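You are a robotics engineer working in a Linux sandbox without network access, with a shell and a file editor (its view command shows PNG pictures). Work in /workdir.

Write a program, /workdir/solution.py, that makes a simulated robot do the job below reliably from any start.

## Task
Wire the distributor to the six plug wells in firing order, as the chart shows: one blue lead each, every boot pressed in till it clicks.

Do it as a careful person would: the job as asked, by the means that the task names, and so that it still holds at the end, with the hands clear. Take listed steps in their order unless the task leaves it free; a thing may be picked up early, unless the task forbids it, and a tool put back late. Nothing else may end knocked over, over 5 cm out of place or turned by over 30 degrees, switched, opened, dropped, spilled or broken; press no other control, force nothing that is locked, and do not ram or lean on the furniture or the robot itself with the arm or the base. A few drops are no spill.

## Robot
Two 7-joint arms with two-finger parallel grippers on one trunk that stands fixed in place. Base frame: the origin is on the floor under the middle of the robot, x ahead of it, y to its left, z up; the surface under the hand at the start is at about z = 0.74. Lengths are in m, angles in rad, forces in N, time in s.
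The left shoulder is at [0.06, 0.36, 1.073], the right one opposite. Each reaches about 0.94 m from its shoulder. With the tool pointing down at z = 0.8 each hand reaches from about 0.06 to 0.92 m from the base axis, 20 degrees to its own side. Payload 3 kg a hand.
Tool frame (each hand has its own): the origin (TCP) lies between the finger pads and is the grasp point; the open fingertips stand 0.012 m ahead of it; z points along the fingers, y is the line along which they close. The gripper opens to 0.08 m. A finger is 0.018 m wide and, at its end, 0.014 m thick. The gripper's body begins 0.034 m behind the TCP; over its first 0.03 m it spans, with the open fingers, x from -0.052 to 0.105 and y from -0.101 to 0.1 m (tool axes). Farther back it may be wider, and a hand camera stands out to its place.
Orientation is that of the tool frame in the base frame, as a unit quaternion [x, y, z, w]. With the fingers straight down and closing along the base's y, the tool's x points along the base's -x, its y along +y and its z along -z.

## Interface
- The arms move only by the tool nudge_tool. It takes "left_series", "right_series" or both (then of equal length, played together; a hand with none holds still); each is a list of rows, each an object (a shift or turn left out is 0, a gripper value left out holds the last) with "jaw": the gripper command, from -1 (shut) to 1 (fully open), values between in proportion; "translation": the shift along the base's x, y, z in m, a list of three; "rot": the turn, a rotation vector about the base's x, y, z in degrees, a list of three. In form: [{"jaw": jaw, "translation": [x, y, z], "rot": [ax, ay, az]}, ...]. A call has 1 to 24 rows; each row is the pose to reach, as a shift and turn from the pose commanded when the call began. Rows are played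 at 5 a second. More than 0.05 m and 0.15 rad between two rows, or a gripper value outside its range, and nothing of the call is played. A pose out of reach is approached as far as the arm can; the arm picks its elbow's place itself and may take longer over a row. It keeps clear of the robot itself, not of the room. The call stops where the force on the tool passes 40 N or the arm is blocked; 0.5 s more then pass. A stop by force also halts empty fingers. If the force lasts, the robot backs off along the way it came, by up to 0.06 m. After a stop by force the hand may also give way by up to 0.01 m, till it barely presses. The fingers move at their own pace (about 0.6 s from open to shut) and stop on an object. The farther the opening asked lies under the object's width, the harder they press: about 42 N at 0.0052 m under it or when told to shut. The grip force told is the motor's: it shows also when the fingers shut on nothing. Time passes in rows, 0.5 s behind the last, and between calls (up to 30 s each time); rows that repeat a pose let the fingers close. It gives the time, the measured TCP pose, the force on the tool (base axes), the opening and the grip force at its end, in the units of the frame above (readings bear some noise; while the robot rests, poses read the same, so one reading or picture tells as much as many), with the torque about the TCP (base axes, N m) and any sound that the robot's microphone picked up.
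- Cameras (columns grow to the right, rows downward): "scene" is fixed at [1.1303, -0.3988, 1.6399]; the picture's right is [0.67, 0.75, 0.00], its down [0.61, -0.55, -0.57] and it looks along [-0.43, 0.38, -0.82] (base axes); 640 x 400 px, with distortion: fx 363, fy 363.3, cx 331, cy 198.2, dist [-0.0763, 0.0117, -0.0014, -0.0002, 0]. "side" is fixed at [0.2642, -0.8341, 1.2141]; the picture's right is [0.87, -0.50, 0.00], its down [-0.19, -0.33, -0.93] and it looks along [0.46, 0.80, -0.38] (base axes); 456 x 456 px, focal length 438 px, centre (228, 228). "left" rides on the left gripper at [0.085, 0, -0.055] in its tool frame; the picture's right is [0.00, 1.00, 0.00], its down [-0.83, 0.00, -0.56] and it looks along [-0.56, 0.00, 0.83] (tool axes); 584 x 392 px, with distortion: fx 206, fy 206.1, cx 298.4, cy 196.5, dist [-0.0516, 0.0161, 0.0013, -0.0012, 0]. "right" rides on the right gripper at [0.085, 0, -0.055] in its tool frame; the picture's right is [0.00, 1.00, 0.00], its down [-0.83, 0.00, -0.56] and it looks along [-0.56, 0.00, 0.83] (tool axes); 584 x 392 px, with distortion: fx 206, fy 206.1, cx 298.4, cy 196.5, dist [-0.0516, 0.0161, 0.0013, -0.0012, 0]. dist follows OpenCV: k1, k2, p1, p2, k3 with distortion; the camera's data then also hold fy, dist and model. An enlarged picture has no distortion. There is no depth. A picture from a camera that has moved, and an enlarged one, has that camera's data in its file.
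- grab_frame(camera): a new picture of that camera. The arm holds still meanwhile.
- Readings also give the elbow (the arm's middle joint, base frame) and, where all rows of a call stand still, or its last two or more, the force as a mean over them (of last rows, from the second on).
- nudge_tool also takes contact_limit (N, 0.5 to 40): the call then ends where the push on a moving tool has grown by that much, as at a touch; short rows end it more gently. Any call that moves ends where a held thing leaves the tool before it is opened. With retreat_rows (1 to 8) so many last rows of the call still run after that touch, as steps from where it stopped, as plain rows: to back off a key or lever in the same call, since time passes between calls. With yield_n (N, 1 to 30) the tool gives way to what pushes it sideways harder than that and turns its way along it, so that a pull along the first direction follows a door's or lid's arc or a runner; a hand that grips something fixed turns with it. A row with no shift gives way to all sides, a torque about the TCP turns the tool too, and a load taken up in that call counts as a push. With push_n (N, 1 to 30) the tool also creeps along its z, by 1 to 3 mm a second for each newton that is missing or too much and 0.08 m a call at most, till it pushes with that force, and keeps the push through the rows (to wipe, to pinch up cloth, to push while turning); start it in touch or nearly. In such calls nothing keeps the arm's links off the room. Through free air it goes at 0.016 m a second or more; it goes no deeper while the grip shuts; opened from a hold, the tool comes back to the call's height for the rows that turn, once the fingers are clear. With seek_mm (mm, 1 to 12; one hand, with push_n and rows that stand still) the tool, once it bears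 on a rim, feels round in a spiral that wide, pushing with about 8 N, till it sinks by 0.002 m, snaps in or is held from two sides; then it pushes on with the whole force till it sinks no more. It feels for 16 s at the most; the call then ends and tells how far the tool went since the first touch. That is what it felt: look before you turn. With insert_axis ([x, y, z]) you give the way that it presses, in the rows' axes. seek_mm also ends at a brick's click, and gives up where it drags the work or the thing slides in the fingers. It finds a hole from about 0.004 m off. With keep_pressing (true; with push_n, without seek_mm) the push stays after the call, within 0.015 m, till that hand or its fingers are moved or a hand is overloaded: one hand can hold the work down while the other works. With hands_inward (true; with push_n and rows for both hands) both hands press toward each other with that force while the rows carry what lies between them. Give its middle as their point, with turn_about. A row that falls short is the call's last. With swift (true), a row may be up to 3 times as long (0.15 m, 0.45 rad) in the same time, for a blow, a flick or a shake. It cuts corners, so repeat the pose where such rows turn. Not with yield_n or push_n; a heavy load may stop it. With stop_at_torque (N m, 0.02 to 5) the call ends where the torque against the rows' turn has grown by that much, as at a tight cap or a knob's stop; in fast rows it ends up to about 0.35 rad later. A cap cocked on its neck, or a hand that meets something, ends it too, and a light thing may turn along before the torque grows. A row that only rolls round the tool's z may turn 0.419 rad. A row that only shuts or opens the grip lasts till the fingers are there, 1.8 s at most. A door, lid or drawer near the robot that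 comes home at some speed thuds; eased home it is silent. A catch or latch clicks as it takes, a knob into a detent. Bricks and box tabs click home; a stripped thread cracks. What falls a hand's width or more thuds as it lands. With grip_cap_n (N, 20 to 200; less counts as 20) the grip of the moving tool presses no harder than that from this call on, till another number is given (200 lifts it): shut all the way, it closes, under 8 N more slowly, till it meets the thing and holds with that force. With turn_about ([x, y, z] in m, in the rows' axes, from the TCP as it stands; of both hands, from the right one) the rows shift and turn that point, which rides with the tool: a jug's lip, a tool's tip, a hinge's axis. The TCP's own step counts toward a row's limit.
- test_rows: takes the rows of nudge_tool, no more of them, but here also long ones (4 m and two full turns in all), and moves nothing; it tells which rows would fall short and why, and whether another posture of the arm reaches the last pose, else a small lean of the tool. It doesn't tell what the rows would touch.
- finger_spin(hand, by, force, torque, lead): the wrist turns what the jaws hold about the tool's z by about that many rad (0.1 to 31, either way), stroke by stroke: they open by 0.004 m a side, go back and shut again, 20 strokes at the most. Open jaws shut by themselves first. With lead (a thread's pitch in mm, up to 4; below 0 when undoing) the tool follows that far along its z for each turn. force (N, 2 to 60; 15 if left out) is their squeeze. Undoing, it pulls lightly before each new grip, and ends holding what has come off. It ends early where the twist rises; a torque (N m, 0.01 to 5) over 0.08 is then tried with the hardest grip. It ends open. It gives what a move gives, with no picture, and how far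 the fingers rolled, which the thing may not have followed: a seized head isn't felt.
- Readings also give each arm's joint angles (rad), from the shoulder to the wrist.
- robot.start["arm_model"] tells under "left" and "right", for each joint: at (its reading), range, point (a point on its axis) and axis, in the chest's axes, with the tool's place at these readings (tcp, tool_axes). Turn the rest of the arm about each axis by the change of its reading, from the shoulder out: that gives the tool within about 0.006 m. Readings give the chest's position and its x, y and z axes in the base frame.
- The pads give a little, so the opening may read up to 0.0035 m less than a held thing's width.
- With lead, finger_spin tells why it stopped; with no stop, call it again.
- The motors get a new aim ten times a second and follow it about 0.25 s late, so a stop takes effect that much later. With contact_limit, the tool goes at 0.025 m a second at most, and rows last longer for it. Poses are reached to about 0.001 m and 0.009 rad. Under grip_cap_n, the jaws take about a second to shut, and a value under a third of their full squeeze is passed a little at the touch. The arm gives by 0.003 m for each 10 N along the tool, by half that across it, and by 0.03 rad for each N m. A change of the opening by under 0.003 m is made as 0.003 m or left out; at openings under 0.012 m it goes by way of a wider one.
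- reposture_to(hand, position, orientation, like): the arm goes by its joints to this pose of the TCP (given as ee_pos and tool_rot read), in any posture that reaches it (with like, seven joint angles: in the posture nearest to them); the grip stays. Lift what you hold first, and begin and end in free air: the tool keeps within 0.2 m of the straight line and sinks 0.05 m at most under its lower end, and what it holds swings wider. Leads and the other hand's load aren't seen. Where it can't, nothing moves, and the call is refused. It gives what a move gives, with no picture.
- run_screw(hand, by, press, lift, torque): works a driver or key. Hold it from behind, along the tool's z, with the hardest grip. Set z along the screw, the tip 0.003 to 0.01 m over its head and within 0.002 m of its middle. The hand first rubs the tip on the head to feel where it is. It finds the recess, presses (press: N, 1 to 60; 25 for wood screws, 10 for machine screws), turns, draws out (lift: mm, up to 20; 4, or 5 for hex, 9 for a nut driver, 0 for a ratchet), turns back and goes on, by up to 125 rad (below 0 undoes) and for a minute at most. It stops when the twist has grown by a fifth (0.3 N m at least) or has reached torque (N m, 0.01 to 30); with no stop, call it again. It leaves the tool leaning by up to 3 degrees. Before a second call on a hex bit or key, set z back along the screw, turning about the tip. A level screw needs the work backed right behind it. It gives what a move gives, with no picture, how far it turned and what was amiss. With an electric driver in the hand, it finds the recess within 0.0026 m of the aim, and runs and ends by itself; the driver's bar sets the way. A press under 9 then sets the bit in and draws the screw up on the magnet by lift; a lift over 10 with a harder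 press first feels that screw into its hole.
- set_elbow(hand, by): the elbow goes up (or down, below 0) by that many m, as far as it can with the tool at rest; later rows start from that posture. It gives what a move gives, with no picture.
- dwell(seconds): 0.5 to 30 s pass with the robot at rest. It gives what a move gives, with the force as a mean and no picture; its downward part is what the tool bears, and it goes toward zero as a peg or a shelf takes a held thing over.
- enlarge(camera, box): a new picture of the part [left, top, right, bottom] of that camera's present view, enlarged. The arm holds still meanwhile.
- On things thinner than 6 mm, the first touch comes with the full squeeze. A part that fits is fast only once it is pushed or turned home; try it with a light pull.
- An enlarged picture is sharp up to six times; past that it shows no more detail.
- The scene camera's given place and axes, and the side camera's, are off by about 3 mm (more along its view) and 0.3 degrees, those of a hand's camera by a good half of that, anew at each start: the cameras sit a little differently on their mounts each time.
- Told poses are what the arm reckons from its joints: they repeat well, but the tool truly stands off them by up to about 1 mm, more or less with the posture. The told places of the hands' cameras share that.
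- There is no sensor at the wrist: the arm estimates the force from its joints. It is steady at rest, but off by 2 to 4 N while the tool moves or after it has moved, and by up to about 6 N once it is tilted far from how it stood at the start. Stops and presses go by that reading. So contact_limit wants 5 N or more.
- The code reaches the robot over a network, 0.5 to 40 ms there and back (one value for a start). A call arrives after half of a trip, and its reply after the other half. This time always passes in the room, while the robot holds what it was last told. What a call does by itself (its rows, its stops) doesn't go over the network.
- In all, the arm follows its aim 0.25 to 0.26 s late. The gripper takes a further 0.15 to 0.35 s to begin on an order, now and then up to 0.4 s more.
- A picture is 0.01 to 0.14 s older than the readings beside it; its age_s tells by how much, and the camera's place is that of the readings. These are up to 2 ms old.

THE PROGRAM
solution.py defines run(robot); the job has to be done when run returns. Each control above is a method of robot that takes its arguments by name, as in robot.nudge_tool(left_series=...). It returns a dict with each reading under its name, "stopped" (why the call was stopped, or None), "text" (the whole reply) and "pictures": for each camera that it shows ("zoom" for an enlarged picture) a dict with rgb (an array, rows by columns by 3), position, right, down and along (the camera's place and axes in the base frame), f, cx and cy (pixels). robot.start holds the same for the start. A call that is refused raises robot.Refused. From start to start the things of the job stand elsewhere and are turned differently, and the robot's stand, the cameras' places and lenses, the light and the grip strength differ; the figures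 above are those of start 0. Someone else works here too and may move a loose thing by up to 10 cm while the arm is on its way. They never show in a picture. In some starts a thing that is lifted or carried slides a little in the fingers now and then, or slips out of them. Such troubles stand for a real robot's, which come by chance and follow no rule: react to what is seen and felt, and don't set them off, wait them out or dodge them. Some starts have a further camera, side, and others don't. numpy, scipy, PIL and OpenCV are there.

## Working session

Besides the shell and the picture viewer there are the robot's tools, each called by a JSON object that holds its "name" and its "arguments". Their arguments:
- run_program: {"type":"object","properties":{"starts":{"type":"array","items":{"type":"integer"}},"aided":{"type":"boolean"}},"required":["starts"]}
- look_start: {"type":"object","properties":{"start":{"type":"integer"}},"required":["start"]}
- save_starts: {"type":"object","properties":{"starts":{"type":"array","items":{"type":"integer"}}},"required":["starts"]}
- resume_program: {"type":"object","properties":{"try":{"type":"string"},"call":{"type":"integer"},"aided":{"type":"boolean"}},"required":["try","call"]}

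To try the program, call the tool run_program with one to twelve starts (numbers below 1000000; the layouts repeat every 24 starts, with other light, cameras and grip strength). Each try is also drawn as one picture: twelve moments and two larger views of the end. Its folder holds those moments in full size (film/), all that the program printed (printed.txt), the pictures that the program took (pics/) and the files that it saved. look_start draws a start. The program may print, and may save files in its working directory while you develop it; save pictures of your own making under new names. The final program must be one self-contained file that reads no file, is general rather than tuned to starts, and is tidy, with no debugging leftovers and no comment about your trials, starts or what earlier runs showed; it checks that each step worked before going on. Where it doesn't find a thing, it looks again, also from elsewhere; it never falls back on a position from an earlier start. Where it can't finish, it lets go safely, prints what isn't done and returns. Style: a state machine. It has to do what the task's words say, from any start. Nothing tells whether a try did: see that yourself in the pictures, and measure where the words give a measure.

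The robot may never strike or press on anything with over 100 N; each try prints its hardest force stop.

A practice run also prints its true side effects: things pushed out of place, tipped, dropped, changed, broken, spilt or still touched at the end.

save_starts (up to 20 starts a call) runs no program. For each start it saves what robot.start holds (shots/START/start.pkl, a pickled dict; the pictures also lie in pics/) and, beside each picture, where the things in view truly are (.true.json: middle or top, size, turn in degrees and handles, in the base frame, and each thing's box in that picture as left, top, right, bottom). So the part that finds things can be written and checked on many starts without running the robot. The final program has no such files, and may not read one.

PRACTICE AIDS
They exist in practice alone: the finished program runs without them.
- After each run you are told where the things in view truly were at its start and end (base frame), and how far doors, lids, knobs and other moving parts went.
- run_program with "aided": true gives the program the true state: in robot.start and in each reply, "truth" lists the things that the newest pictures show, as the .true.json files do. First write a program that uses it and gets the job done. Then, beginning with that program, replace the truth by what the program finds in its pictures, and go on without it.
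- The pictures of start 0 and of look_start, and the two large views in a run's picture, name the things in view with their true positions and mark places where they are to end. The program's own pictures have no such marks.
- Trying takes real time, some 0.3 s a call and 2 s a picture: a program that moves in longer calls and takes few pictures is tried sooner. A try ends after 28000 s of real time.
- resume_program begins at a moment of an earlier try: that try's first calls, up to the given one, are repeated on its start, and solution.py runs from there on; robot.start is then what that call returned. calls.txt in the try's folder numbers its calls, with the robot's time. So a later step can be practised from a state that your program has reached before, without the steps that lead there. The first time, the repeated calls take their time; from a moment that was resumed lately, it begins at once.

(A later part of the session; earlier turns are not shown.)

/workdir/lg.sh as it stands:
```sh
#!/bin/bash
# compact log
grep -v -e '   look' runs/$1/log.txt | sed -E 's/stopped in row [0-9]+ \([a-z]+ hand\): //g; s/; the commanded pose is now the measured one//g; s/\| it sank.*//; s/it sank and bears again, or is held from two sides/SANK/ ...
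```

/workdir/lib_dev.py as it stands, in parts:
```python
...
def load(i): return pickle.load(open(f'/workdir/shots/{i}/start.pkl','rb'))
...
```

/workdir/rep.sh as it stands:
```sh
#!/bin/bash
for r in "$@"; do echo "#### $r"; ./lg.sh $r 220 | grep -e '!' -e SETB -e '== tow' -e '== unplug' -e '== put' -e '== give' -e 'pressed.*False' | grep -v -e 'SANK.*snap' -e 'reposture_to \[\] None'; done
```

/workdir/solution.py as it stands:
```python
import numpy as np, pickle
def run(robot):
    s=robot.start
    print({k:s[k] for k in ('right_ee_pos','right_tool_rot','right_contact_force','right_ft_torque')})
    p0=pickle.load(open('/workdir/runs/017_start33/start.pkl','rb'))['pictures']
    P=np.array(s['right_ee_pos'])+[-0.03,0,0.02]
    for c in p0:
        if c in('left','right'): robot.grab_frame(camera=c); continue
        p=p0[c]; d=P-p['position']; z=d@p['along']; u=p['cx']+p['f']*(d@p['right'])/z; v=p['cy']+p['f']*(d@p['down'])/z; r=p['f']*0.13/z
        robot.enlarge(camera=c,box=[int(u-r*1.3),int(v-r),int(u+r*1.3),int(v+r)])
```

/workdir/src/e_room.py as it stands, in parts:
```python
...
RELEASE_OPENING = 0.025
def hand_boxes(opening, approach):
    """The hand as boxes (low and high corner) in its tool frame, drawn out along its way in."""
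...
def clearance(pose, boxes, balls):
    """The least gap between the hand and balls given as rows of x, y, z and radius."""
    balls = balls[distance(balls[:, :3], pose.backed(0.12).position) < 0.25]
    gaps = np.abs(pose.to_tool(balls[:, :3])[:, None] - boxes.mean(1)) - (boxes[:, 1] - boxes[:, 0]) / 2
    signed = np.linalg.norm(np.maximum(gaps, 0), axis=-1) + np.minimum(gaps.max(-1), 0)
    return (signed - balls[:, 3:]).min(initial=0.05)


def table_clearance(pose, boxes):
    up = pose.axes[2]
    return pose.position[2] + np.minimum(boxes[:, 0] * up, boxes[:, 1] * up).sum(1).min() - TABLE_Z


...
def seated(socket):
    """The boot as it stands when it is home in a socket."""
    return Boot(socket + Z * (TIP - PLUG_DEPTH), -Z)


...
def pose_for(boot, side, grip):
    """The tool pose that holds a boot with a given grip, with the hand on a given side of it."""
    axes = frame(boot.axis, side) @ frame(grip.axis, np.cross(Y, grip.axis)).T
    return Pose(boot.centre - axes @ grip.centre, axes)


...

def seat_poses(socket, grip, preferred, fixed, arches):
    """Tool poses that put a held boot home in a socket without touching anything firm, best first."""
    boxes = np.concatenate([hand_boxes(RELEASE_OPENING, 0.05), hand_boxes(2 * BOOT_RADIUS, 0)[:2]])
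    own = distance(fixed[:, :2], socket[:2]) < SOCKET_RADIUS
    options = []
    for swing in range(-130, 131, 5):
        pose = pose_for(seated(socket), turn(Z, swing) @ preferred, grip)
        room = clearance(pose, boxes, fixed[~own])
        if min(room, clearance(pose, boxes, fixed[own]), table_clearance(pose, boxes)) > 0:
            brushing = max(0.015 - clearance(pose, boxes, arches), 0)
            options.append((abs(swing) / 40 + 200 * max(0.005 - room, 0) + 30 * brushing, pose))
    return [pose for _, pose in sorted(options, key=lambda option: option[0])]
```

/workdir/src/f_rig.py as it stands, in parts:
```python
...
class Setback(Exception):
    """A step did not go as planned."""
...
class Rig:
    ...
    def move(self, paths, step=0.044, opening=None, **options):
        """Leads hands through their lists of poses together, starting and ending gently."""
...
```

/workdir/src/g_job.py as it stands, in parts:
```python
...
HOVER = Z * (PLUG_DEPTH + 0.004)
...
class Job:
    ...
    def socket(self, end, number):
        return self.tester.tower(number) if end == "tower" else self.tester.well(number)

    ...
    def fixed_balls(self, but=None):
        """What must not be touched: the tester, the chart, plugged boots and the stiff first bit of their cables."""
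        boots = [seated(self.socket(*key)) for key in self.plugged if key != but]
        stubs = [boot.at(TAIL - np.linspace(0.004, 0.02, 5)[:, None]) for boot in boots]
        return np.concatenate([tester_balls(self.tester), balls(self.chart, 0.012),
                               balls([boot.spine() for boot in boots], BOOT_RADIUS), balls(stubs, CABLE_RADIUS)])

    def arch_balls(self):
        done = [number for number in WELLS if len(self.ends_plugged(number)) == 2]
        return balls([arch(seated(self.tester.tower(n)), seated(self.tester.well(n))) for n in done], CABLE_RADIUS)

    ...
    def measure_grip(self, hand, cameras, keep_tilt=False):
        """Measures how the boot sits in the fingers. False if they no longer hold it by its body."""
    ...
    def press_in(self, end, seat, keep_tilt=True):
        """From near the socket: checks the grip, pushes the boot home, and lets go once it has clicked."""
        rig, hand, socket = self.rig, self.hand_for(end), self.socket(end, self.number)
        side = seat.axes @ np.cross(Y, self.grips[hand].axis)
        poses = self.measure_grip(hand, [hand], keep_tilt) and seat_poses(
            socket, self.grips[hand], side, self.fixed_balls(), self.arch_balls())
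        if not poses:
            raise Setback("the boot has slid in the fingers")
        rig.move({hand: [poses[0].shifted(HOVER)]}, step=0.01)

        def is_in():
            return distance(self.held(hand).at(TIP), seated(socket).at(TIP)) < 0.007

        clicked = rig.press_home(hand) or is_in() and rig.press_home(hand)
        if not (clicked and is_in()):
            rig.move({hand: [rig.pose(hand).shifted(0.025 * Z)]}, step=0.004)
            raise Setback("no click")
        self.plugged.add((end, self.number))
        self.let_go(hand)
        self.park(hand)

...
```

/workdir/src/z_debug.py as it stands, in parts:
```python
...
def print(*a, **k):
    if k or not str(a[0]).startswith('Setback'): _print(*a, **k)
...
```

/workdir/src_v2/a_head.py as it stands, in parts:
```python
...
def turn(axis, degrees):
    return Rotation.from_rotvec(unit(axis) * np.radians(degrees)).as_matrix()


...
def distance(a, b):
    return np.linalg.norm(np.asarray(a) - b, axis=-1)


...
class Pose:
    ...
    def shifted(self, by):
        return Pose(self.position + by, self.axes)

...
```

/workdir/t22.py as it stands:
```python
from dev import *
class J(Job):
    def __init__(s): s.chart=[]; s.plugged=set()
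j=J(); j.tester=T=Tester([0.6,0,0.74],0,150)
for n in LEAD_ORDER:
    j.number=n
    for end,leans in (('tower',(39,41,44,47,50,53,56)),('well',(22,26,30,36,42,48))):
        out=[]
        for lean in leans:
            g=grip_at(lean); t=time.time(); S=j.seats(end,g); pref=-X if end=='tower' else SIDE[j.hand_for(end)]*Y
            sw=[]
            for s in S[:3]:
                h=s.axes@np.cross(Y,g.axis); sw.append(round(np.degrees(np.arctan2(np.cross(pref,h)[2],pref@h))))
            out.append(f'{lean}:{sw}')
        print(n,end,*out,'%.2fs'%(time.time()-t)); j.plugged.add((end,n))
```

```bash
cd /workdir && cat > ed.py <<'EOF'
def sub(p, *pairs):
    s=open(p).read()
    for a,b in pairs:
        assert s.count(a)==1,(p,a,s.count(a))
        s=s.replace(a,b)
    open(p,'w').write(s)
EOF
python - <<'EOF'
from ed import sub
s=open('src/e_room.py').read()
old=s[s.index("def seat_poses("):]
sub('src/e_room.py',(old,'''def room_at_socket(pose, obstacles):
    """The least gap round a hand that plugs a boot, lets go of it and backs away."""
    boxes = np.concatenate([hand_boxes(RELEASE_OPENING, 0.05), hand_boxes(2 * BOOT_RADIUS, 0)[:2]])
    return min(clearance(pose, boxes, obstacles), table_clearance(pose, boxes))


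def seat_poses(socket, grip, preferred, fixed, arches):
    """Tool poses that put a held boot home in a socket without touching anything firm, best first."""
    own = distance(fixed[:, :2], socket[:2]) < SOCKET_RADIUS
    options = []
    for swing in range(-130, 131, 5):
        pose = pose_for(seated(socket), turn(Z, swing) @ preferred, grip)
        room = room_at_socket(pose, fixed[~own])
        if room > 0 and room_at_socket(pose, fixed[own]) > 0:
            brushing = max(0.01 - room_at_socket(pose, arches), 0)
            options.append((abs(swing) / 40 + 200 * max(0.005 - room, 0) + 50 * brushing, pose))
    return [pose for _, pose in sorted(options, key=lambda option: option[0])]
'''))
sub('src/g_job.py',
('''        poses = self.measure_grip(hand, [hand], keep_tilt) and seat_poses(
            socket, self.grips[hand], side, self.fixed_balls(), self.arch_balls())
        if not poses:
            raise Setback("the boot has slid in the fingers")
        rig.move({hand: [poses[0].shifted(HOVER)]}, step=0.01)
''','''        holds = self.measure_grip(hand, [hand], keep_tilt)
        seat = pose_for(seated(socket), side, self.grips[hand])
        if not holds or room_at_socket(seat, self.fixed_balls()) < -0.002:
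            raise Setback("the boot has slid in the fingers")
        rig.move({hand: [seat.shifted(HOVER)]}, step=0.01)
'''))
EOF
python t22.py; ./build.sh
```

```text
2 tower 39:[-10, -15, -5] 41:[0, -5, -10] 44:[0, -5, 5] 47:[0, -5, 5] 50:[0, -5, 5] 53:[0, -5, 5] 56:[0, -5, 5] 0.07s
2 well 22:[0, -5, 5] 26:[0, -5, 5] 30:[0, -5, 5] 36:[0, -5, 5] 42:[0, -5, 5] 48:[0, -5, 5] 0.06s
5 tower 39:[] 41:[-10, 25] 44:[-10, 25, 20] 47:[-10, 20, 25] 50:[-10, -15, 20] 53:[-10, 15, -15] 56:[-10, 15, 20] 0.07s
5 well 22:[0, -5, 5] 26:[0, -5, 5] 30:[0, -5, 5] 36:[0, -5, 5] 42:[0, -5, 5] 48:[0, -5, 5] 0.07s
3 tower 39:[0, -5, 5] 41:[0, -5, 5] 44:[0, -5, 5] 47:[0, -5, 5] 50:[0, -5, -10] 53:[0, -5, -10] 56:[0, -5, -10] 0.07s
3 well 22:[0, -5, 5] 26:[0, -5, 5] 30:[0, -5, 5] 36:[0, -5, 5] 42:[0, -5, 5] 48:[0, -5, 5] 0.06s
4 tower 39:[0, -5, 5] 41:[0, -5, 5] 44:[0, -5, 5] 47:[0, -5, 5] 50:[0, -5, 5] 53:[0, -5, -10] 56:[0, -5, -10] 0.07s
4 well 22:[0, -5, 5] 26:[0, -5, 5] 30:[0, -5, 5] 36:[0, -5, 5] 42:[0, -5, 5] 48:[0, -5, 5] 0.06s
6 tower 39:[0, -5, 5] 41:[0, -5, 5] 44:[0, -5, 5] 47:[0, -5, 5] 50:[0, -5, 5] 53:[0, -5, 5] 56:[0, -5, 5] 0.08s
6 well 22:[0, -5, 5] 26:[0, -5, 5] 30:[0, -5, 5] 36:[0, -5, 5] 42:[0, -5, 5] 48:[0, -5, 5] 0.06s
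1 tower 39:[5, 10, 0] 41:[5, 10, 0] 44:[10, 5, 0] 47:[10, 5, 0] 50:[10, 5, 0] 53:[5, 0, 10] 56:[5, 0, 10] 0.07s
1 well 22:[0, -5, 5] 26:[0, -5, 5] 30:[0, -5, 5] 36:[0, -5, 5] 42:[0, -5, 5] 48:[0, -5, 5] 0.07s
1260 solution.py
```

{"name": "run_program", "arguments": {"starts": [51,54,57,58,40,42,43,44,46,47,62,65]}}

```text
start 51: the program ran to its end; ended at 444 s after 285 calls; force stops 0; side effects: none; picture: runs/019_start51/film.png
truly, at the start (base frame, m): ignition lead middle [0.596, -0.238, 0.745]; lead boot middle [0.446, -0.257, 0.749], turned -80.0 degrees; lead boot middle [0.743, -0.207, 0.749], turned -80.0 degrees; ignition lead middle [0.627, -0.32, 0.745]; lead boot middle [0.477, -0.311, 0.749], turned -91.0 degrees; lead boot middle [0.778, -0.316, 0.749], turned -91.0 degrees; ignition lead middle [0.679, -0.378, 0.745]; lead boot middle [0.529, -0.359, 0.749], turned -95.0 degrees; lead boot middle [0.829, -0.384, 0.749], turned -95.0 degrees; ignition lead middle [0.585, 0.215, 0.745]; lead boot middle [0.435, 0.209, 0.749], turned -90.0 degrees; lead boot middle [0.736, 0.209, 0.749], turned -90.0 degrees; ignition lead middle [0.654, 0.247, 0.745]; lead boot middle [0.503, 0.256, 0.749], turned -96.0 degrees; lead boot middle [0.803, 0.225, 0.749], turned -96.0 degrees; ignition lead middle [0.618, 0.348, 0.745]
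truly, at the end (base frame, m): ignition lead middle [0.588, -0.068, 0.924]; lead boot middle [0.57, -0.138, 0.842], turned 2.0 degrees; lead boot middle [0.59, 0.002, 0.854], turned 58.0 degrees; ignition lead middle [0.661, -0.069, 0.922]; lead boot middle [0.63, -0.138, 0.842], turned 0.0 degrees; lead boot middle [0.67, 0.002, 0.854], turned 49.0 degrees; ignition lead middle [0.667, -0.099, 0.929]; lead boot middle [0.69, -0.138, 0.842], turned 0.0 degrees; lead boot middle [0.63, -0.066, 0.854], turned 52.0 degrees; ignition lead middle [0.661, 0.026, 0.92]; lead boot middle [0.63, 0.098, 0.842], turned -180.0 degrees; lead boot middle [0.669, -0.043, 0.854], turned 115.0 degrees; ignition lead middle [0.649, 0.028, 0.92]; lead boot middle [0.69, 0.098, 0.842], turned -175.0 degrees; lead boot middle [0.591, -0.042, 0.854], turned 119.0 degrees; ignition lead middle [0.606, 0.066, 0.929]
All six leads are plugged in.
plugged 12 states 38 real 798

start 54: the program ran to its end; ended at 478 s after 300 calls; force stops 0; side effects: none; picture: runs/019_start54/film.png
truly, at the start (base frame, m): ignition lead middle [0.683, -0.132, 0.747]; lead boot middle [0.532, -0.127, 0.749], turned -89.0 degrees; lead boot middle [0.832, -0.115, 0.749], turned -85.0 degrees; ignition lead middle [0.752, -0.145, 0.745]; lead boot middle [0.604, -0.115, 0.749], turned -97.0 degrees; lead boot middle [0.901, -0.172, 0.749], turned -105.0 degrees; ignition lead middle [0.757, -0.302, 0.745]; lead boot middle [0.608, -0.285, 0.749], turned -94.0 degrees; lead boot middle [0.908, -0.307, 0.749], turned -94.0 degrees; ignition lead middle [0.698, 0.271, 0.745]; lead boot middle [0.549, 0.249, 0.749], turned -82.0 degrees; lead boot middle [0.848, 0.273, 0.749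], turned -88.0 degrees; ignition lead middle [0.685, 0.34, 0.745]; lead boot middle [0.534, 0.338, 0.749], turned -92.0 degrees; lead boot middle [0.835, 0.33, 0.749], turned -92.0 degrees; ignition lead middle [0.757, 0.449, 0.745]
truly, at the end (base frame, m): ignition lead middle [0.766, 0.002, 0.929]; lead boot middle [0.79, -0.038, 0.842], turned -31.0 degrees; lead boot middle [0.73, 0.034, 0.854], turned 86.0 degrees; ignition lead middle [0.688, 0.033, 0.924]; lead boot middle [0.67, -0.038, 0.842], turned 0.0 degrees; lead boot middle [0.69, 0.102, 0.854], turned 57.0 degrees; ignition lead middle [0.762, 0.031, 0.922]; lead boot middle [0.73, -0.038, 0.842], turned 0.0 degrees; lead boot middle [0.77, 0.103, 0.854], turned 53.0 degrees; ignition lead middle [0.751, 0.126, 0.919]; lead boot middle [0.79, 0.198, 0.842], turned -177.0 degrees; lead boot middle [0.691, 0.058, 0.854], turned 122.0 degrees; ignition lead middle [0.762, 0.127, 0.919]; lead boot middle [0.73, 0.198, 0.842], turned -180.0 degrees; lead boot middle [0.769, 0.057, 0.854], turned 114.0 degrees; ignition lead middle [0.705, 0.166, 0.929]
All six leads are plugged in.
plugged 12 states 40 real 853

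start 57: the program ran to its end; ended at 442 s after 285 calls; force stops 0; side effects: none; picture: runs/019_start57/film.png
truly, at the start (base frame, m): ignition lead middle [0.523, -0.221, 0.745]; lead boot middle [0.373, -0.232, 0.749], turned -83.0 degrees; lead boot middle [0.671, -0.196, 0.749], turned -83.0 degrees; ignition lead middle [0.581, -0.301, 0.745]; lead boot middle [0.432, -0.324, 0.749], turned -79.0 degrees; lead boot middle [0.728, -0.265, 0.749], turned -79.0 degrees; ignition lead middle [0.512, -0.364, 0.745]; lead boot middle [0.366, -0.329, 0.749], turned -101.0 degrees; lead boot middle [0.661, -0.387, 0.749], turned -101.0 degrees; ignition lead middle [0.468, 0.172, 0.745]; lead boot middle [0.327, 0.118, 0.749], turned -72.0 degrees; lead boot middle [0.613, 0.213, 0.749], turned -72.0 degrees; ignition lead middle [0.577, 0.298, 0.745]; lead boot middle [0.428, 0.28, 0.749], turned -85.0 degrees; lead boot middle [0.728, 0.304, 0.749], turned -85.0 degrees; ignition lead middle [0.473, 0.336, 0.745]
truly, at the end (base frame, m): ignition lead middle [0.488, -0.067, 0.924]; lead boot middle [0.47, -0.138, 0.842], turned -1.0 degrees; lead boot middle [0.49, 0.002, 0.854], turned 61.0 degrees; ignition lead middle [0.567, -0.099, 0.929]; lead boot middle [0.59, -0.139, 0.842], turned 0.0 degrees; lead boot middle [0.53, -0.066, 0.854], turned 55.0 degrees; ignition lead middle [0.562, -0.069, 0.922]; lead boot middle [0.53, -0.138, 0.842], turned -1.0 degrees; lead boot middle [0.569, 0.002, 0.854], turned 52.0 degrees; ignition lead middle [0.552, 0.026, 0.919]; lead boot middle [0.59, 0.098, 0.842], turned -175.0 degrees; lead boot middle [0.491, -0.042, 0.854], turned 120.0 degrees; ignition lead middle [0.561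, 0.028, 0.919]; lead boot middle [0.53, 0.099, 0.842], turned 179.0 degrees; lead boot middle [0.569, -0.043, 0.854], turned 119.0 degrees; ignition lead middle [0.505, 0.066, 0.929]
All six leads are plugged in.
plugged 12 states 38 real 797

start 58: the program ran to its end; ended at 498 s after 314 calls; force stops 0; side effects: none; picture: runs/019_start58/film.png
truly, at the start (base frame, m): ignition lead middle [0.551, -0.229, 0.745]; lead boot middle [0.401, -0.21, 0.749], turned -94.0 degrees; lead boot middle [0.702, -0.237, 0.749], turned -96.0 degrees; ignition lead middle [0.6, -0.298, 0.745]; lead boot middle [0.45, -0.294, 0.749], turned -89.0 degrees; lead boot middle [0.751, -0.288, 0.749], turned -89.0 degrees; ignition lead middle [0.683, -0.374, 0.745]; lead boot middle [0.532, -0.373, 0.749], turned -88.0 degrees; lead boot middle [0.833, -0.363, 0.749], turned -88.0 degrees; ignition lead middle [0.722, 0.213, 0.745]; lead boot middle [0.578, 0.17, 0.749], turned -76.0 degrees; lead boot middle [0.87, 0.245, 0.749], turned -76.0 degrees; ignition lead middle [0.652, 0.265, 0.745]; lead boot middle [0.501, 0.262, 0.749], turned -91.0 degrees; lead boot middle [0.802, 0.257, 0.749], turned -91.0 degrees; ignition lead middle [0.631, 0.368, 0.745]
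truly, at the end (base frame, m): ignition lead middle [0.589, -0.068, 0.924]; lead boot middle [0.57, -0.138, 0.842], turned -1.0 degrees; lead boot middle [0.59, 0.002, 0.854], turned 61.0 degrees; ignition lead middle [0.662, -0.069, 0.922]; lead boot middle [0.63, -0.138, 0.842], turned -1.0 degrees; lead boot middle [0.67, 0.002, 0.854], turned 55.0 degrees; ignition lead middle [0.667, -0.099, 0.929]; lead boot middle [0.69, -0.138, 0.842], turned 1.0 degrees; lead boot middle [0.63, -0.066, 0.854], turned 55.0 degrees; ignition lead middle [0.652, 0.026, 0.92]; lead boot middle [0.69, 0.097, 0.842], turned 179.0 degrees; lead boot middle [0.591, -0.042, 0.854], turned 126.0 degrees; ignition lead middle [0.605, 0.066, 0.929]; lead boot middle [0.57, 0.099, 0.842], turned -180.0 degrees; lead boot middle [0.629, 0.026, 0.854], turned 126.0 degrees; ignition lead middle [0.661, 0.029, 0.919]
All six leads are plugged in.
plugged 12 states 43 real 876

start 40: the program ran to its end; ended at 540 s after 296 calls; force stops 0; side effects: ig lead a is still touched; picture: runs/019_start40/film.png
truly, at the start (base frame, m): ignition lead middle [0.482, -0.316, 0.745]; lead boot middle [0.331, -0.306, 0.749], turned -91.0 degrees; lead boot middle [0.632, -0.312, 0.749], turned -91.0 degrees; ignition lead middle [0.516, -0.406, 0.745]; lead boot middle [0.365, -0.416, 0.749], turned -84.0 degrees; lead boot middle [0.665, -0.383, 0.749], turned -84.0 degrees; ignition lead middle [0.588, -0.463, 0.745]; lead boot middle [0.437, -0.462, 0.749], turned -88.0 degrees; lead boot middle [0.738, -0.451, 0.749], turned -88.0 degrees; ignition lead middle [0.498, 0.085, 0.745]; lead boot middle [0.348, 0.083, 0.749], turned -92.0 degrees; lead boot middle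 [0.648, 0.073, 0.749], turned -92.0 degrees; ignition lead middle [0.495, 0.136, 0.745]; lead boot middle [0.345, 0.138, 0.749], turned -93.0 degrees; lead boot middle [0.645, 0.122, 0.749], turned -93.0 degrees; ignition lead middle [0.559, 0.199, 0.745]
truly, at the end (base frame, m): ignition lead middle [0.482, -0.316, 0.745]; lead boot middle [0.331, -0.306, 0.749], turned -91.0 degrees; lead boot middle [0.632, -0.312, 0.749], turned -91.0 degrees; ignition lead middle [0.516, -0.406, 0.745]; lead boot middle [0.365, -0.416, 0.749], turned -84.0 degrees; lead boot middle [0.665, -0.383, 0.749], turned -84.0 degrees; ignition lead middle [0.558, -0.169, 0.923]; lead boot middle [0.53, -0.239, 0.842], turned -1.0 degrees; lead boot middle [0.57, -0.097, 0.854], turned 53.0 degrees; ignition lead middle [0.549, 0.204, 0.751]; lead boot middle [0.4, 0.191, 0.768], turned -90.0 degrees; lead boot middle [0.699, 0.21, 0.75], turned -84.0 degrees; ignition lead middle [0.548, 0.176, 0.745]; lead boot middle [0.403, 0.217, 0.749], turned -111.0 degrees; lead boot middle [0.693, 0.133, 0.75], turned -103.0 degrees; ignition lead middle [0.549, 0.191, 0.747]
Not plugged: tower 1, well 1, tower 3, well 3, tower 4, well 4, tower 5, well 5, tower 6, well 6
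plugged 2 states 112 real 890

start 42: the program ran to its end; ended at 450 s after 285 calls; force stops 0; side effects: none; picture: runs/019_start42/film.png
truly, at the start (base frame, m): ignition lead middle [0.626, -0.354, 0.745]; lead boot middle [0.476, -0.339, 0.749], turned -93.0 degrees; lead boot middle [0.777, -0.357, 0.749], turned -94.0 degrees; ignition lead middle [0.673, -0.451, 0.745]; lead boot middle [0.531, -0.4, 0.749], turned -107.0 degrees; lead boot middle [0.818, -0.489, 0.749], turned -107.0 degrees; ignition lead middle [0.575, -0.489, 0.748]; lead boot middle [0.424, -0.484, 0.75], turned 86.0 degrees; lead boot middle [0.725, -0.504, 0.75], turned 87.0 degrees; ignition lead middle [0.579, 0.089, 0.745]; lead boot middle [0.429, 0.073, 0.749], turned -86.0 degrees; lead boot middle [0.729, 0.093, 0.749], turned -86.0 degrees; ignition lead middle [0.596, 0.145, 0.745]; lead boot middle [0.446, 0.132, 0.749], turned -88.0 degrees; lead boot middle [0.747, 0.145, 0.749], turned -88.0 degrees; ignition lead middle [0.613, 0.224, 0.745]
truly, at the end (base frame, m): ignition lead middle [0.588, -0.167, 0.924]; lead boot middle [0.57, -0.238, 0.842], turned 0.0 degrees; lead boot middle [0.59, -0.098, 0.854], turned 63.0 degrees; ignition lead middle [0.667, -0.199, 0.929]; lead boot middle [0.69, -0.238, 0.842], turned 0.0 degrees; lead boot middle [0.63, -0.166, 0.854], turned 55.0 degrees; ignition lead middle [0.652, -0.172, 0.922]; lead boot middle [0.63, -0.238, 0.842], turned 150.0 degrees; lead boot middle [0.67, -0.097, 0.854], turned -88.0 degrees; ignition lead middle [0.606, -0.034, 0.929]; lead boot middle [0.57, -0.001, 0.842], turned -180.0 degrees; lead boot middle [0.63, -0.074, 0.854], turned 126.0 degrees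; ignition lead middle [0.653, -0.068, 0.921]; lead boot middle [0.63, -0.001, 0.842], turned -179.0 degrees; lead boot middle [0.669, -0.143, 0.854], turned 114.0 degrees; ignition lead middle [0.648, -0.074, 0.92]
All six leads are plugged in.
plugged 12 states 38 real 805

start 43: the program ran to its end; ended at 485 s after 311 calls; force stops 0; side effects: none; picture: runs/019_start43/film.png
truly, at the start (base frame, m): ignition lead middle [0.551, -0.249, 0.745]; lead boot middle [0.401, -0.236, 0.749], turned -92.0 degrees; lead boot middle [0.702, -0.25, 0.749], turned -93.0 degrees; ignition lead middle [0.473, -0.223, 0.745]; lead boot middle [0.323, -0.213, 0.749], turned -91.0 degrees; lead boot middle [0.624, -0.22, 0.749], turned -91.0 degrees; ignition lead middle [0.627, -0.372, 0.745]; lead boot middle [0.485, -0.423, 0.749], turned -68.0 degrees; lead boot middle [0.764, -0.31, 0.749], turned -68.0 degrees; ignition lead middle [0.53, 0.209, 0.745]; lead boot middle [0.381, 0.191, 0.749], turned -85.0 degrees; lead boot middle [0.681, 0.215, 0.749], turned -85.0 degrees; ignition lead middle [0.537, 0.274, 0.745]; lead boot middle [0.387, 0.259, 0.749], turned -86.0 degrees; lead boot middle [0.688, 0.278, 0.749], turned -86.0 degrees; ignition lead middle [0.471, 0.338, 0.745]
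truly, at the end (base frame, m): ignition lead middle [0.488, -0.068, 0.924]; lead boot middle [0.47, -0.138, 0.842], turned 0.0 degrees; lead boot middle [0.49, 0.002, 0.854], turned 61.0 degrees; ignition lead middle [0.567, -0.099, 0.929]; lead boot middle [0.59, -0.138, 0.842], turned 1.0 degrees; lead boot middle [0.53, -0.066, 0.854], turned 50.0 degrees; ignition lead middle [0.563, -0.069, 0.922]; lead boot middle [0.53, -0.138, 0.842], turned -2.0 degrees; lead boot middle [0.57, 0.003, 0.854], turned 52.0 degrees; ignition lead middle [0.551, 0.026, 0.919]; lead boot middle [0.59, 0.098, 0.842], turned -178.0 degrees; lead boot middle [0.491, -0.042, 0.854], turned 124.0 degrees; ignition lead middle [0.504, 0.066, 0.929]; lead boot middle [0.47, 0.099, 0.842], turned 180.0 degrees; lead boot middle [0.529, 0.026, 0.854], turned 125.0 degrees; ignition lead middle [0.561, 0.027, 0.919]
All six leads are plugged in.
plugged 12 states 42 real 864

start 44: the program ran to its end; ended at 441 s after 285 calls; force stops 0; side effects: none; picture: runs/019_start44/film.png
truly, at the start (base frame, m): ignition lead middle [0.526, -0.158, 0.745]; lead boot middle [0.381, -0.12, 0.749], turned -102.0 degrees; lead boot middle [0.675, -0.183, 0.749], turned -102.0 degrees; ignition lead middle [0.612, -0.263, 0.745]; lead boot middle [0.462, -0.26, 0.749], turned -89.0 degrees; lead boot middle [0.763, -0.254, 0.749], turned -89.0 degrees; ignition lead middle [0.552, -0.342, 0.745]; lead boot middle [0.402, -0.33, 0.749], turned -92.0 degrees; lead boot middle [0.703, -0.341, 0.749], turned -92.0 degrees; ignition lead middle [0.523, 0.225, 0.745]; lead boot middle [0.373, 0.217, 0.749], turned -89.0 degrees; lead boot middle [0.674, 0.221, 0.749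], turned -89.0 degrees; ignition lead middle [0.627, 0.289, 0.745]; lead boot middle [0.477, 0.293, 0.749], turned -94.0 degrees; lead boot middle [0.777, 0.272, 0.749], turned -94.0 degrees; ignition lead middle [0.62, 0.379, 0.745]
truly, at the end (base frame, m): ignition lead middle [0.538, -0.017, 0.924]; lead boot middle [0.52, -0.088, 0.842], turned 0.0 degrees; lead boot middle [0.54, 0.052, 0.854], turned 63.0 degrees; ignition lead middle [0.612, -0.02, 0.922]; lead boot middle [0.58, -0.088, 0.842], turned -1.0 degrees; lead boot middle [0.62, 0.052, 0.854], turned 51.0 degrees; ignition lead middle [0.618, -0.049, 0.929]; lead boot middle [0.64, -0.088, 0.842], turned -1.0 degrees; lead boot middle [0.58, -0.016, 0.854], turned 55.0 degrees; ignition lead middle [0.612, 0.077, 0.919]; lead boot middle [0.58, 0.149, 0.842], turned -177.0 degrees; lead boot middle [0.62, 0.007, 0.854], turned 113.0 degrees; ignition lead middle [0.601, 0.076, 0.919]; lead boot middle [0.64, 0.147, 0.842], turned -175.0 degrees; lead boot middle [0.541, 0.008, 0.854], turned 120.0 degrees; ignition lead middle [0.555, 0.115, 0.929]
All six leads are plugged in.
plugged 12 states 38 real 830

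start 46: the program ran to its end; ended at 453 s after 286 calls; force stops 0; side effects: none; picture: runs/019_start46/film.png
truly, at the start (base frame, m): ignition lead middle [0.528, -0.127, 0.745]; lead boot middle [0.382, -0.089, 0.749], turned -102.0 degrees; lead boot middle [0.676, -0.152, 0.749], turned -102.0 degrees; ignition lead middle [0.678, -0.199, 0.745]; lead boot middle [0.527, -0.195, 0.749], turned -89.0 degrees; lead boot middle [0.828, -0.19, 0.749], turned -89.0 degrees; ignition lead middle [0.622, -0.267, 0.745]; lead boot middle [0.472, -0.284, 0.749], turned -81.0 degrees; lead boot middle [0.77, -0.237, 0.749], turned -81.0 degrees; ignition lead middle [0.533, 0.277, 0.745]; lead boot middle [0.382, 0.267, 0.749], turned -89.0 degrees; lead boot middle [0.683, 0.275, 0.749], turned -89.0 degrees; ignition lead middle [0.54, 0.348, 0.745]; lead boot middle [0.39, 0.348, 0.749], turned -92.0 degrees; lead boot middle [0.691, 0.336, 0.749], turned -92.0 degrees; ignition lead middle [0.539, 0.438, 0.745]
truly, at the end (base frame, m): ignition lead middle [0.618, 0.001, 0.929]; lead boot middle [0.64, -0.038, 0.842], turned 0.0 degrees; lead boot middle [0.58, 0.034, 0.854], turned 53.0 degrees; ignition lead middle [0.539, 0.033, 0.924]; lead boot middle [0.52, -0.039, 0.842], turned 0.0 degrees; lead boot middle [0.54, 0.102, 0.854], turned 66.0 degrees; ignition lead middle [0.613, 0.03, 0.922]; lead boot middle [0.58, -0.038, 0.842], turned 0.0 degrees; lead boot middle [0.62, 0.102, 0.854], turned 54.0 degrees; ignition lead middle [0.601, 0.126, 0.919]; lead boot middle [0.64, 0.198, 0.842], turned 180.0 degrees; lead boot middle [0.541, 0.058, 0.854], turned 126.0 degrees; ignition lead middle [0.611, 0.128, 0.919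]; lead boot middle [0.58, 0.199, 0.842], turned 180.0 degrees; lead boot middle [0.619, 0.057, 0.854], turned 115.0 degrees; ignition lead middle [0.556, 0.166, 0.929]
All six leads are plugged in.
plugged 12 states 38 real 826

start 47: the program ran to its end; ended at 441 s after 285 calls; force stops 0; side effects: none; picture: runs/019_start47/film.png
truly, at the start (base frame, m): ignition lead middle [0.64, -0.216, 0.745]; lead boot middle [0.493, -0.183, 0.749], turned -100.0 degrees; lead boot middle [0.789, -0.236, 0.749], turned -100.0 degrees; ignition lead middle [0.657, -0.304, 0.745]; lead boot middle [0.506, -0.295, 0.749], turned -91.0 degrees; lead boot middle [0.807, -0.3, 0.749], turned -91.0 degrees; ignition lead middle [0.646, -0.41, 0.745]; lead boot middle [0.501, -0.369, 0.749], turned -103.0 degrees; lead boot middle [0.793, -0.438, 0.749], turned -103.0 degrees; ignition lead middle [0.651, 0.204, 0.745]; lead boot middle [0.5, 0.208, 0.749], turned -94.0 degrees; lead boot middle [0.801, 0.187, 0.749], turned -94.0 degrees; ignition lead middle [0.703, 0.268, 0.745]; lead boot middle [0.554, 0.25, 0.749], turned -86.0 degrees; lead boot middle [0.854, 0.274, 0.749], turned -86.0 degrees; ignition lead middle [0.712, 0.347, 0.745]
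truly, at the end (base frame, m): ignition lead middle [0.638, -0.067, 0.924]; lead boot middle [0.62, -0.138, 0.842], turned 0.0 degrees; lead boot middle [0.64, 0.002, 0.854], turned 64.0 degrees; ignition lead middle [0.712, -0.07, 0.922]; lead boot middle [0.68, -0.138, 0.842], turned 0.0 degrees; lead boot middle [0.72, 0.002, 0.854], turned 49.0 degrees; ignition lead middle [0.717, -0.099, 0.929]; lead boot middle [0.74, -0.138, 0.842], turned 0.0 degrees; lead boot middle [0.68, -0.066, 0.854], turned 55.0 degrees; ignition lead middle [0.711, 0.028, 0.919]; lead boot middle [0.68, 0.099, 0.842], turned -179.0 degrees; lead boot middle [0.719, -0.043, 0.854], turned 116.0 degrees; ignition lead middle [0.701, 0.026, 0.919]; lead boot middle [0.74, 0.098, 0.842], turned 178.0 degrees; lead boot middle [0.641, -0.042, 0.854], turned 125.0 degrees; ignition lead middle [0.655, 0.066, 0.929]
All six leads are plugged in.
plugged 12 states 38 real 802

start 62: the program ran to its end; ended at 448 s after 285 calls; force stops 0; side effects: none; picture: runs/019_start62/film.png
truly, at the start (base frame, m): ignition lead middle [0.505, -0.304, 0.745]; lead boot middle [0.354, -0.3, 0.749], turned -89.0 degrees; lead boot middle [0.655, -0.296, 0.749], turned -89.0 degrees; ignition lead middle [0.544, -0.344, 0.745]; lead boot middle [0.394, -0.335, 0.749], turned -91.0 degrees; lead boot middle [0.695, -0.34, 0.749], turned -91.0 degrees; ignition lead middle [0.581, -0.433, 0.745]; lead boot middle [0.431, -0.45, 0.749], turned -81.0 degrees; lead boot middle [0.728, -0.405, 0.749], turned -81.0 degrees; ignition lead middle [0.512, 0.141, 0.745]; lead boot middle [0.361, 0.138, 0.749], turned -91.0 degrees; lead boot middle [0.662, 0.132, 0.749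], turned -91.0 degrees; ignition lead middle [0.475, 0.188, 0.745]; lead boot middle [0.325, 0.186, 0.749], turned -91.0 degrees; lead boot middle [0.626, 0.179, 0.749], turned -91.0 degrees; ignition lead middle [0.604, 0.295, 0.745]
truly, at the end (base frame, m): ignition lead middle [0.567, -0.149, 0.929]; lead boot middle [0.59, -0.188, 0.842], turned 3.0 degrees; lead boot middle [0.53, -0.116, 0.854], turned 49.0 degrees; ignition lead middle [0.488, -0.118, 0.924]; lead boot middle [0.47, -0.188, 0.842], turned -4.0 degrees; lead boot middle [0.49, -0.048, 0.854], turned 60.0 degrees; ignition lead middle [0.562, -0.119, 0.922]; lead boot middle [0.53, -0.188, 0.842], turned 1.0 degrees; lead boot middle [0.57, -0.047, 0.854], turned 49.0 degrees; ignition lead middle [0.55, -0.023, 0.92]; lead boot middle [0.59, 0.048, 0.842], turned -177.0 degrees; lead boot middle [0.491, -0.092, 0.854], turned 121.0 degrees; ignition lead middle [0.506, 0.016, 0.929]; lead boot middle [0.47, 0.049, 0.842], turned 180.0 degrees; lead boot middle [0.53, -0.024, 0.854], turned 122.0 degrees; ignition lead middle [0.562, -0.024, 0.92]
All six leads are plugged in.
plugged 12 states 38 real 832

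start 65: the program ran to its end; ended at 483 s after 300 calls; force stops 0; side effects: none; picture: runs/019_start65/film.png
truly, at the start (base frame, m): ignition lead middle [0.568, -0.33, 0.75]; lead boot middle [0.484, -0.454, 0.749], turned 147.0 degrees; lead boot middle [0.678, -0.23, 0.749], turned 131.0 degrees; ignition lead middle [0.62, -0.318, 0.745]; lead boot middle [0.469, -0.315, 0.749], turned -90.0 degrees; lead boot middle [0.77, -0.307, 0.749], turned -88.0 degrees; ignition lead middle [0.54, -0.383, 0.745]; lead boot middle [0.393, -0.419, 0.749], turned -74.0 degrees; lead boot middle [0.682, -0.335, 0.749], turned -74.0 degrees; ignition lead middle [0.51, 0.208, 0.745]; lead boot middle [0.359, 0.194, 0.749], turned -89.0 degrees; lead boot middle [0.66, 0.215, 0.749], turned -84.0 degrees; ignition lead middle [0.485, 0.256, 0.745]; lead boot middle [0.335, 0.244, 0.749], turned -88.0 degrees; lead boot middle [0.636, 0.257, 0.749], turned -88.0 degrees; ignition lead middle [0.485, 0.365, 0.745]
truly, at the end (base frame, m): ignition lead middle [0.488, -0.068, 0.924]; lead boot middle [0.47, -0.139, 0.842], turned -2.0 degrees; lead boot middle [0.49, 0.002, 0.854], turned 59.0 degrees; ignition lead middle [0.56, -0.069, 0.923]; lead boot middle [0.53, -0.138, 0.842], turned -2.0 degrees; lead boot middle [0.57, 0.002, 0.854], turned 52.0 degrees; ignition lead middle [0.568, -0.099, 0.928]; lead boot middle [0.59, -0.139, 0.842], turned 1.0 degrees; lead boot middle [0.53, -0.066, 0.854], turned 57.0 degrees; ignition lead middle [0.549, 0.028, 0.92]; lead boot middle [0.59, 0.098, 0.842], turned -180.0 degrees; lead boot middle [0.491, -0.042, 0.854], turned 127.0 degrees; ignition lead middle [0.561, 0.026, 0.92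]; lead boot middle [0.53, 0.098, 0.842], turned -180.0 degrees; lead boot middle [0.569, -0.043, 0.854], turned 115.0 degrees; ignition lead middle [0.505, 0.065, 0.929]
All six leads are plugged in.
plugged 12 states 42 real 930
```

```bash
cd /workdir; cp solution.py sol_019.py; ./rep.sh 019_start{51,54,57,58,42,43,44,46,47,62,65} | cut -c1-200; ./lg.sh 019_start40 200 | awk '/lead 5/{f=1} f' | head -70
```

```text
#### 019_start51
#### 019_start54
== tow lead 1 call 238 t 372
#### 019_start57
#### 019_start58
   ! 114 ['r'] the held thing left the tool the held thing left the tool
   SETBACK 114 the held thing left the tool {'left': (([0.5112, 0.3099, 1.0578]), 0.0255, [-0.2, 1.0, 0.8]), 'right': (([ 0.5399, -0.3726,  0.862 ]), 0.0, [-1.4, -2.4, -0.1])}
== tow lead 6 call 209 t 321
#### 019_start42
#### 019_start43
== tow lead 6 call 194 t 295
== tow lead 1 call 250 t 384
#### 019_start44
#### 019_start46
#### 019_start47
#### 019_start62
   ! 198 ['l'] the force on the tool changed by as much as was asked; the commanded pose now lies on the row's line, as far along as the tool got the force on the tool changed by as much as was asked;
#### 019_start65
   ! 114 ['r'] None heard: thud
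   ! 125 ['l', 'r'] the held thing left the tool the held thing left the tool
   SETBACK 125 the held thing left the tool {'left': (([ 0.4208, -0.0113,  1.0724]), 0.0, [0.0, 0.5, -1.6]), 'right': (([ 0.5019, -0.1833,  1.0817]), 0.0176, [-0.4, -0.6, -0.9])}
== find_lead lead 5 call 60 t 93
   boot [0.3453 0.1379 0.7461] [-1.    0.05  0.07] 0.78
   boot [0.411  0.2162 0.7464] [-0.99  0.15  0.03] 0.77
   boot [0.3484 0.0832 0.7466] [-1.    0.04  0.07] 0.77
   boot [0.6511 0.0719 0.7473] [ 1.   -0.04 -0.  ] 0.45
   boot [0.6481 0.1215 0.7469] [ 1.   -0.05  0.02] 0.45
== pick lead 5 call 65 t 96
   plan left [0.3453 0.1379 0.749 ] [-1.    0.05  0.  ] 0.78 tcp [0.3518 0.1375 0.757 ] z [-0.67  0.04 -0.74] x [-0.74  0.04  0.67] 0.036
   lying [0.3457 0.1384 0.749 ] [-1.    0.05 -0.  ] 0.96 moved [0.0004 0.0005 0.    ]
   grip 70 left 0 -> 0.0178 23.6 F [1.1, 1.0, 0.3]
== present lead 5 call 71 t 109
== catch lead 5 call 72 t 112
   ! 73 ['r'] None right hand out of reach, approached as far as the arm can: row 10 (row 10: joint 2, 4 at its end (1 is at the shoulder); short by 0.014 m and 0.07 rad)
   SETBACK 73 the arm fell short {'left': (([ 0.3796, -0.0175,  1.1514]), 0.0178, [0.8, -1.2, 0.3]), 'right': (([ 0.3078, -0.2926,  1.1014]), 0.0497, [0.3, -0.7, 0.1])}
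== recover lead 5 call 73 t 115
   grip 75 right 0.0497 -> 0.0497 0.0 F [0.9, -0.3, 0.2]
== present lead 5 call 77 t 121
== catch lead 5 call 78 t 122
   ! 79 ['r'] None right hand out of reach, approached as far as the arm can: row 9 (row 9: joint 2, 4 at its end (1 is at the shoulder); short by 0.019 m and 0.105 rad)
   SETBACK 79 the arm fell short {'left': (([ 0.3802, -0.0186,  1.1511]), 0.0178, [1.6, -0.2, 0.7]), 'right': (([ 0.2973, -0.3333,  1.0967]), 0.0497, [0.8, -1.7, 0.2])}
== recover lead 5 call 79 t 125
   grip 81 right 0.0497 -> 0.0497 0.1 F [0.6, -1.1, -0.2]
== present lead 5 call 83 t 131
== catch lead 5 call 84 t 132
   ! 85 ['r'] None right hand out of reach, approached as far as the arm can: row 8 (row 8: joint 2, 4 at its end (1 is at the shoulder); short by 0.009 m and 0.052 rad)
   SETBACK 85 the arm fell short {'left': (([ 0.3796, -0.0179,  1.1522]), 0.0178, [0.9, 0.4, 0.3]), 'right': (([ 0.2849, -0.3632,  1.0944]), 0.0497, [0.5, -1.4, 0.2])}
== recover lead 5 call 85 t 134
   grip 87 right 0.0497 -> 0.0497 0.1 F [0.6, -1.2, 0.2]
== present lead 5 call 89 t 141
== put_down lead 5 call 89 t 141
   ! 92 ['l'] the force on the tool changed by as much as was asked; the commanded pose now lies on the row's line, as far along as the tool got the force on the tool changed by as much as was asked; 
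   grip 93 left 0.025 -> 0.0248 0.1 F [0.4, 0.0, 0.3]
== find_lead lead 5 call 95 t 156
   boot [0.3482 0.0834 0.748 ] [-1.    0.04  0.07] 0.75
   boot [0.41   0.2156 0.7486] [-0.99  0.13  0.07] 0.61
   boot [0.3984 0.1995 0.7501] [-1.    0.07 -0.01] 0.50
   boot [0.6497 0.0723 0.7488] [ 1.   -0.03  0.01] 0.45
== pick lead 5 call 100 t 159
   plan left [0.3482 0.0834 0.749 ] [-1.    0.04  0.  ] 0.75 tcp [0.3547 0.0832 0.757 ] z [-0.67  0.03 -0.74] x [-0.74  0.03  0.67] 0.036
   lying [0.3479 0.0842 0.7491] [-1.    0.04  0.  ] 0.93 moved [-0.0003  0.0008  0.0001]
   grip 105 left 0 -> 0.0178 24.7 F [0.0, -0.7, 1.6]
== present lead 5 call 106 t 171
== catch lead 5 call 107 t 175
   ! 108 ['r'] None right hand out of reach, approached as far as the arm can: row 10 (row 10: joint 2, 4 at its end (1 is at the shoulder); short by 0.013 m and 0.07 rad)
   SETBACK 108 the arm fell short {'left': (([ 0.3795, -0.0186,  1.1511]), 0.0178, [-0.1, 0.2, -0.3]), 'right': (([ 0.3077, -0.2924,  1.1008]), 0.0497, [0.5, -1.6, 1.5])}
== recover lead 5 call 108 t 177
   grip 110 right 0.0497 -> 0.0497 0.0 F [0.5, -1.8, 1.6]
== present lead 5 call 112 t 184
== catch lead 5 call 113 t 185
   ! 114 ['r'] None right hand out of reach, approached as far as the arm can: row 9 (row 9: joint 2, 4 at its end (1 is at the shoulder); short by 0.019 m and 0.105 rad)
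   SETBACK 114 the arm fell short {'left': (([ 0.38  , -0.0182,  1.151 ]), 0.0178, [2.8, 0.1, -0.9]), 'right': (([ 0.2971, -0.3335,  1.0966]), 0.0497, [0.2, -2.4, 1.2])}
== recover lead 5 call 114 t 187
   grip 116 right 0.0497 -> 0.0497 0.1 F [0.6, -2.0, 1.6]
== present lead 5 call 118 t 194
== catch lead 5 call 119 t 195
   ! 120 ['r'] None right hand out of reach, approached as far as the arm can: row 8 (row 8: joint 2, 4 at its end (1 is at the shoulder); short by 0.009 m and 0.052 rad)
   SETBACK 120 the arm fell short {'left': (([ 0.3796, -0.0181,  1.1513]), 0.0178, [2.0, -1.3, -0.4]), 'right': (([ 0.2851, -0.363 ,  1.0943]), 0.0497, [0.2, -1.7, 0.8])}
== recover lead 5 call 120 t 197
   grip 122 right 0.0497 -> 0.0497 0.0 F [0.1, -2.5, 1.4]
== present lead 5 call 124 t 203
== put_down lead 5 call 124 t 203
   ! 127 ['l'] the force on the tool changed by as much as was asked; the commanded pose now lies on the row's line, as far along as the tool got the force on the tool changed by as much as was asked;
   SETBACK 127 the force on the tool changed by as much as was asked; the commanded pose now lies on the row's line, as far along as the tool got {'left': (([0.4068, 0.1904, 0.7748]), 0.0178, [2.0, -0
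== recover lead 5 call 127 t 212
== present lead 5 call 128 t 213
== catch lead 5 call 130 t 220
   ! 131 ['r'] None right hand out of reach, approached as far as the arm can: row 10 (row 10: joint 2, 4 at its end (1 is at the shoulder); short by 0.013 m and 0.07 rad)
   SETBACK 131 the arm fell short {'left': (([ 0.3798, -0.0184,  1.151 ]), 0.0178, [1.3, -1.1, 0.6]), 'right': (([ 0.3075, -0.2922,  1.1015]), 0.0497, [0.5, -2.8, 0.9])}
== recover lead 5 call 131 t 223
   grip 133 right 0.0497 -> 0.0497 0.0 F [0.2, -2.7, 0.8]
```

```bash
cd /workdir && python - <<'EOF'
from dev import *
import re
Ls=pickle.load(open('layouts.pkl','rb'))
print(type(Ls), len(Ls)); x=Ls[0]; print(x if not isinstance(x,dict) else {k:(v if np.size(v)<8 else np.shape(v)) for k,v in x.items()})
EOF
```

```text
<class 'dict'> 24
(array([ 0.729, -0.021,  0.74 ]), [{'name': 'ignition lead', 'centre': [0.716, -0.222, 0.745], 'corners': [[0.843, -0.203, 0.749], [0.588, -0.229, 0.749], [0.588, -0.229, 0.749], [0.843, -0.203, 0.749]], 'top_z': 0.749, 'box': [50, 108, 73, 136]}, {'name': 'lead boot', 'centre': [0.566, -0.231, 0.749], 'size': [0.018, 0.018, 0.049], 'yaw': -84.0, 'tilt': 90, 'foot_top_z': [0.74, 0.758], 'box': [25, 79, 55, 109]}, {'name': 'lead boot', 'centre': [0.865, -0.201, 0.749], 'size': [0.018, 0.018, 0.049], 'yaw': -84.0, 'tilt': 90, 'foot_top_z': [0.74, 0.758], 'box': [123, 213, 134, 224]}, {'name': 'ignition lead', 'centre': [0.717, -0.282, 0.745], 'corners': [[0.845, -0.272, 0.749], [0.589, -0.28, 0.749], [0.589, -0.28, 0.749], [0.845, -0.272, 0.749]], 'top_z': 0.749, 'box': [22, 108, 101, 210]}, {'name': 'lead boot', 'centre': [0.566, -0.28, 0.749], 'size': [0.018, 0.018, 0.049], 'yaw': -88.0, 'tilt': 90, 'foot_top_z': [0.74, 0.758], 'box': [-2, 78, 28, 109]}, {'name': 'lead boot',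 'centre': [0.867, -0.271, 0.749], 'size': [0.018, 0.018, 0.049], 'yaw': -88.0, 'tilt': 90, 'foot_top_z': [0.74, 0.758], 'box': [97, 208, 110, 224]}, {'name': 'ignition lead', 'centre': [0.767, -0.36, 0.745], 'corners': [[0.893, -0.342, 0.749], [0.638, -0.365, 0.749], [0.638, -0.365, 0.749], [0.893, -0.342, 0.749]], 'top_z': 0.749, 'box': [0, 133, 86, 224]}, {'name': 'lead boot', 'centre': [0.616, -0.367, 0.749], 'size': [0.018, 0.018, 0.049], 'yaw': -85.0, 'tilt': 90, 'foot_top_z': [0.74, 0.758], 'box': [-1, 124, 5, 134]}, {'name': 'lead boot', 'centre': [0.916, -0.34, 0.749], 'size': [0.018, 0.018, 0.049], 'yaw': -85.0, 'tilt': 90, 'foot_top_z': [0.74, 0.758], 'box': [81, 222, 97, 236]}, {'name': 'ignition lead', 'centre': [0.717, 0.216, 0.745], 'corners': [[0.845, 0.208, 0.749], [0.589, 0.212, 0.749], [0.589, 0.212, 0.749], [0.845, 0.208, 0.749]], 'top_z': 0.749, 'box': [271, 106, 284, 211]}, {'name': 'lead boot', 'centre': [0.566, 0.212, 0.749], 'size': [0.018, 0.018, 0.049], 'yaw': -91.0, 'tilt': 90, 'foot_top_z': [0.74, 0.758], 'box': [266, 77, 277, 106]}, {'name': 'lead boot', 'centre': [0.867, 0.208, 0.749], 'size': [0.018, 0.018, 0.049], 'yaw': -91.0, 'tilt': 90, 'foot_top_z': [0.74, 0.758], 'box': [274, 209, 282, 224]}, {'name': 'ignition lead', 'centre': [0.709, 0.265, 0.745], 'corners': [[0.837, 0.267, 0.749], [0.582, 0.25, 0.749], [0.582, 0.25, 0.749], [0.837, 0.267, 0.749]], 'top_z': 0.749, 'box': [291, 102, 306, 208]}, {'name': 'lead boot', 'centre': [0.559, 0.249, 0.749], 'size': [0.018, 0.018, 0.049], 'yaw': -86.0, 'tilt': 90, 'foot_top_z': [0.74, 0.758], 'box': [286, 73, 297, 103]}, {'name': 'lead boot', 'centre': [0.86, 0.269, 0.749], 'size': [0.018, 0.018, 0.049], 'yaw': -86.0, 'tilt': 90, 'foot_top_z': [0.74, 0.758], 'box': [297, 207, 304, 223]}, {'name':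 'ignition lead', 'centre': [0.724, 0.327, 0.745], 'corners': [[0.852, 0.342, 0.749], [0.599, 0.3, 0.749], [0.599, 0.3, 0.749], [0.852, 0.342, 0.749]], 'top_z': 0.749, 'box': [317, 112, 333, 213]}])
```

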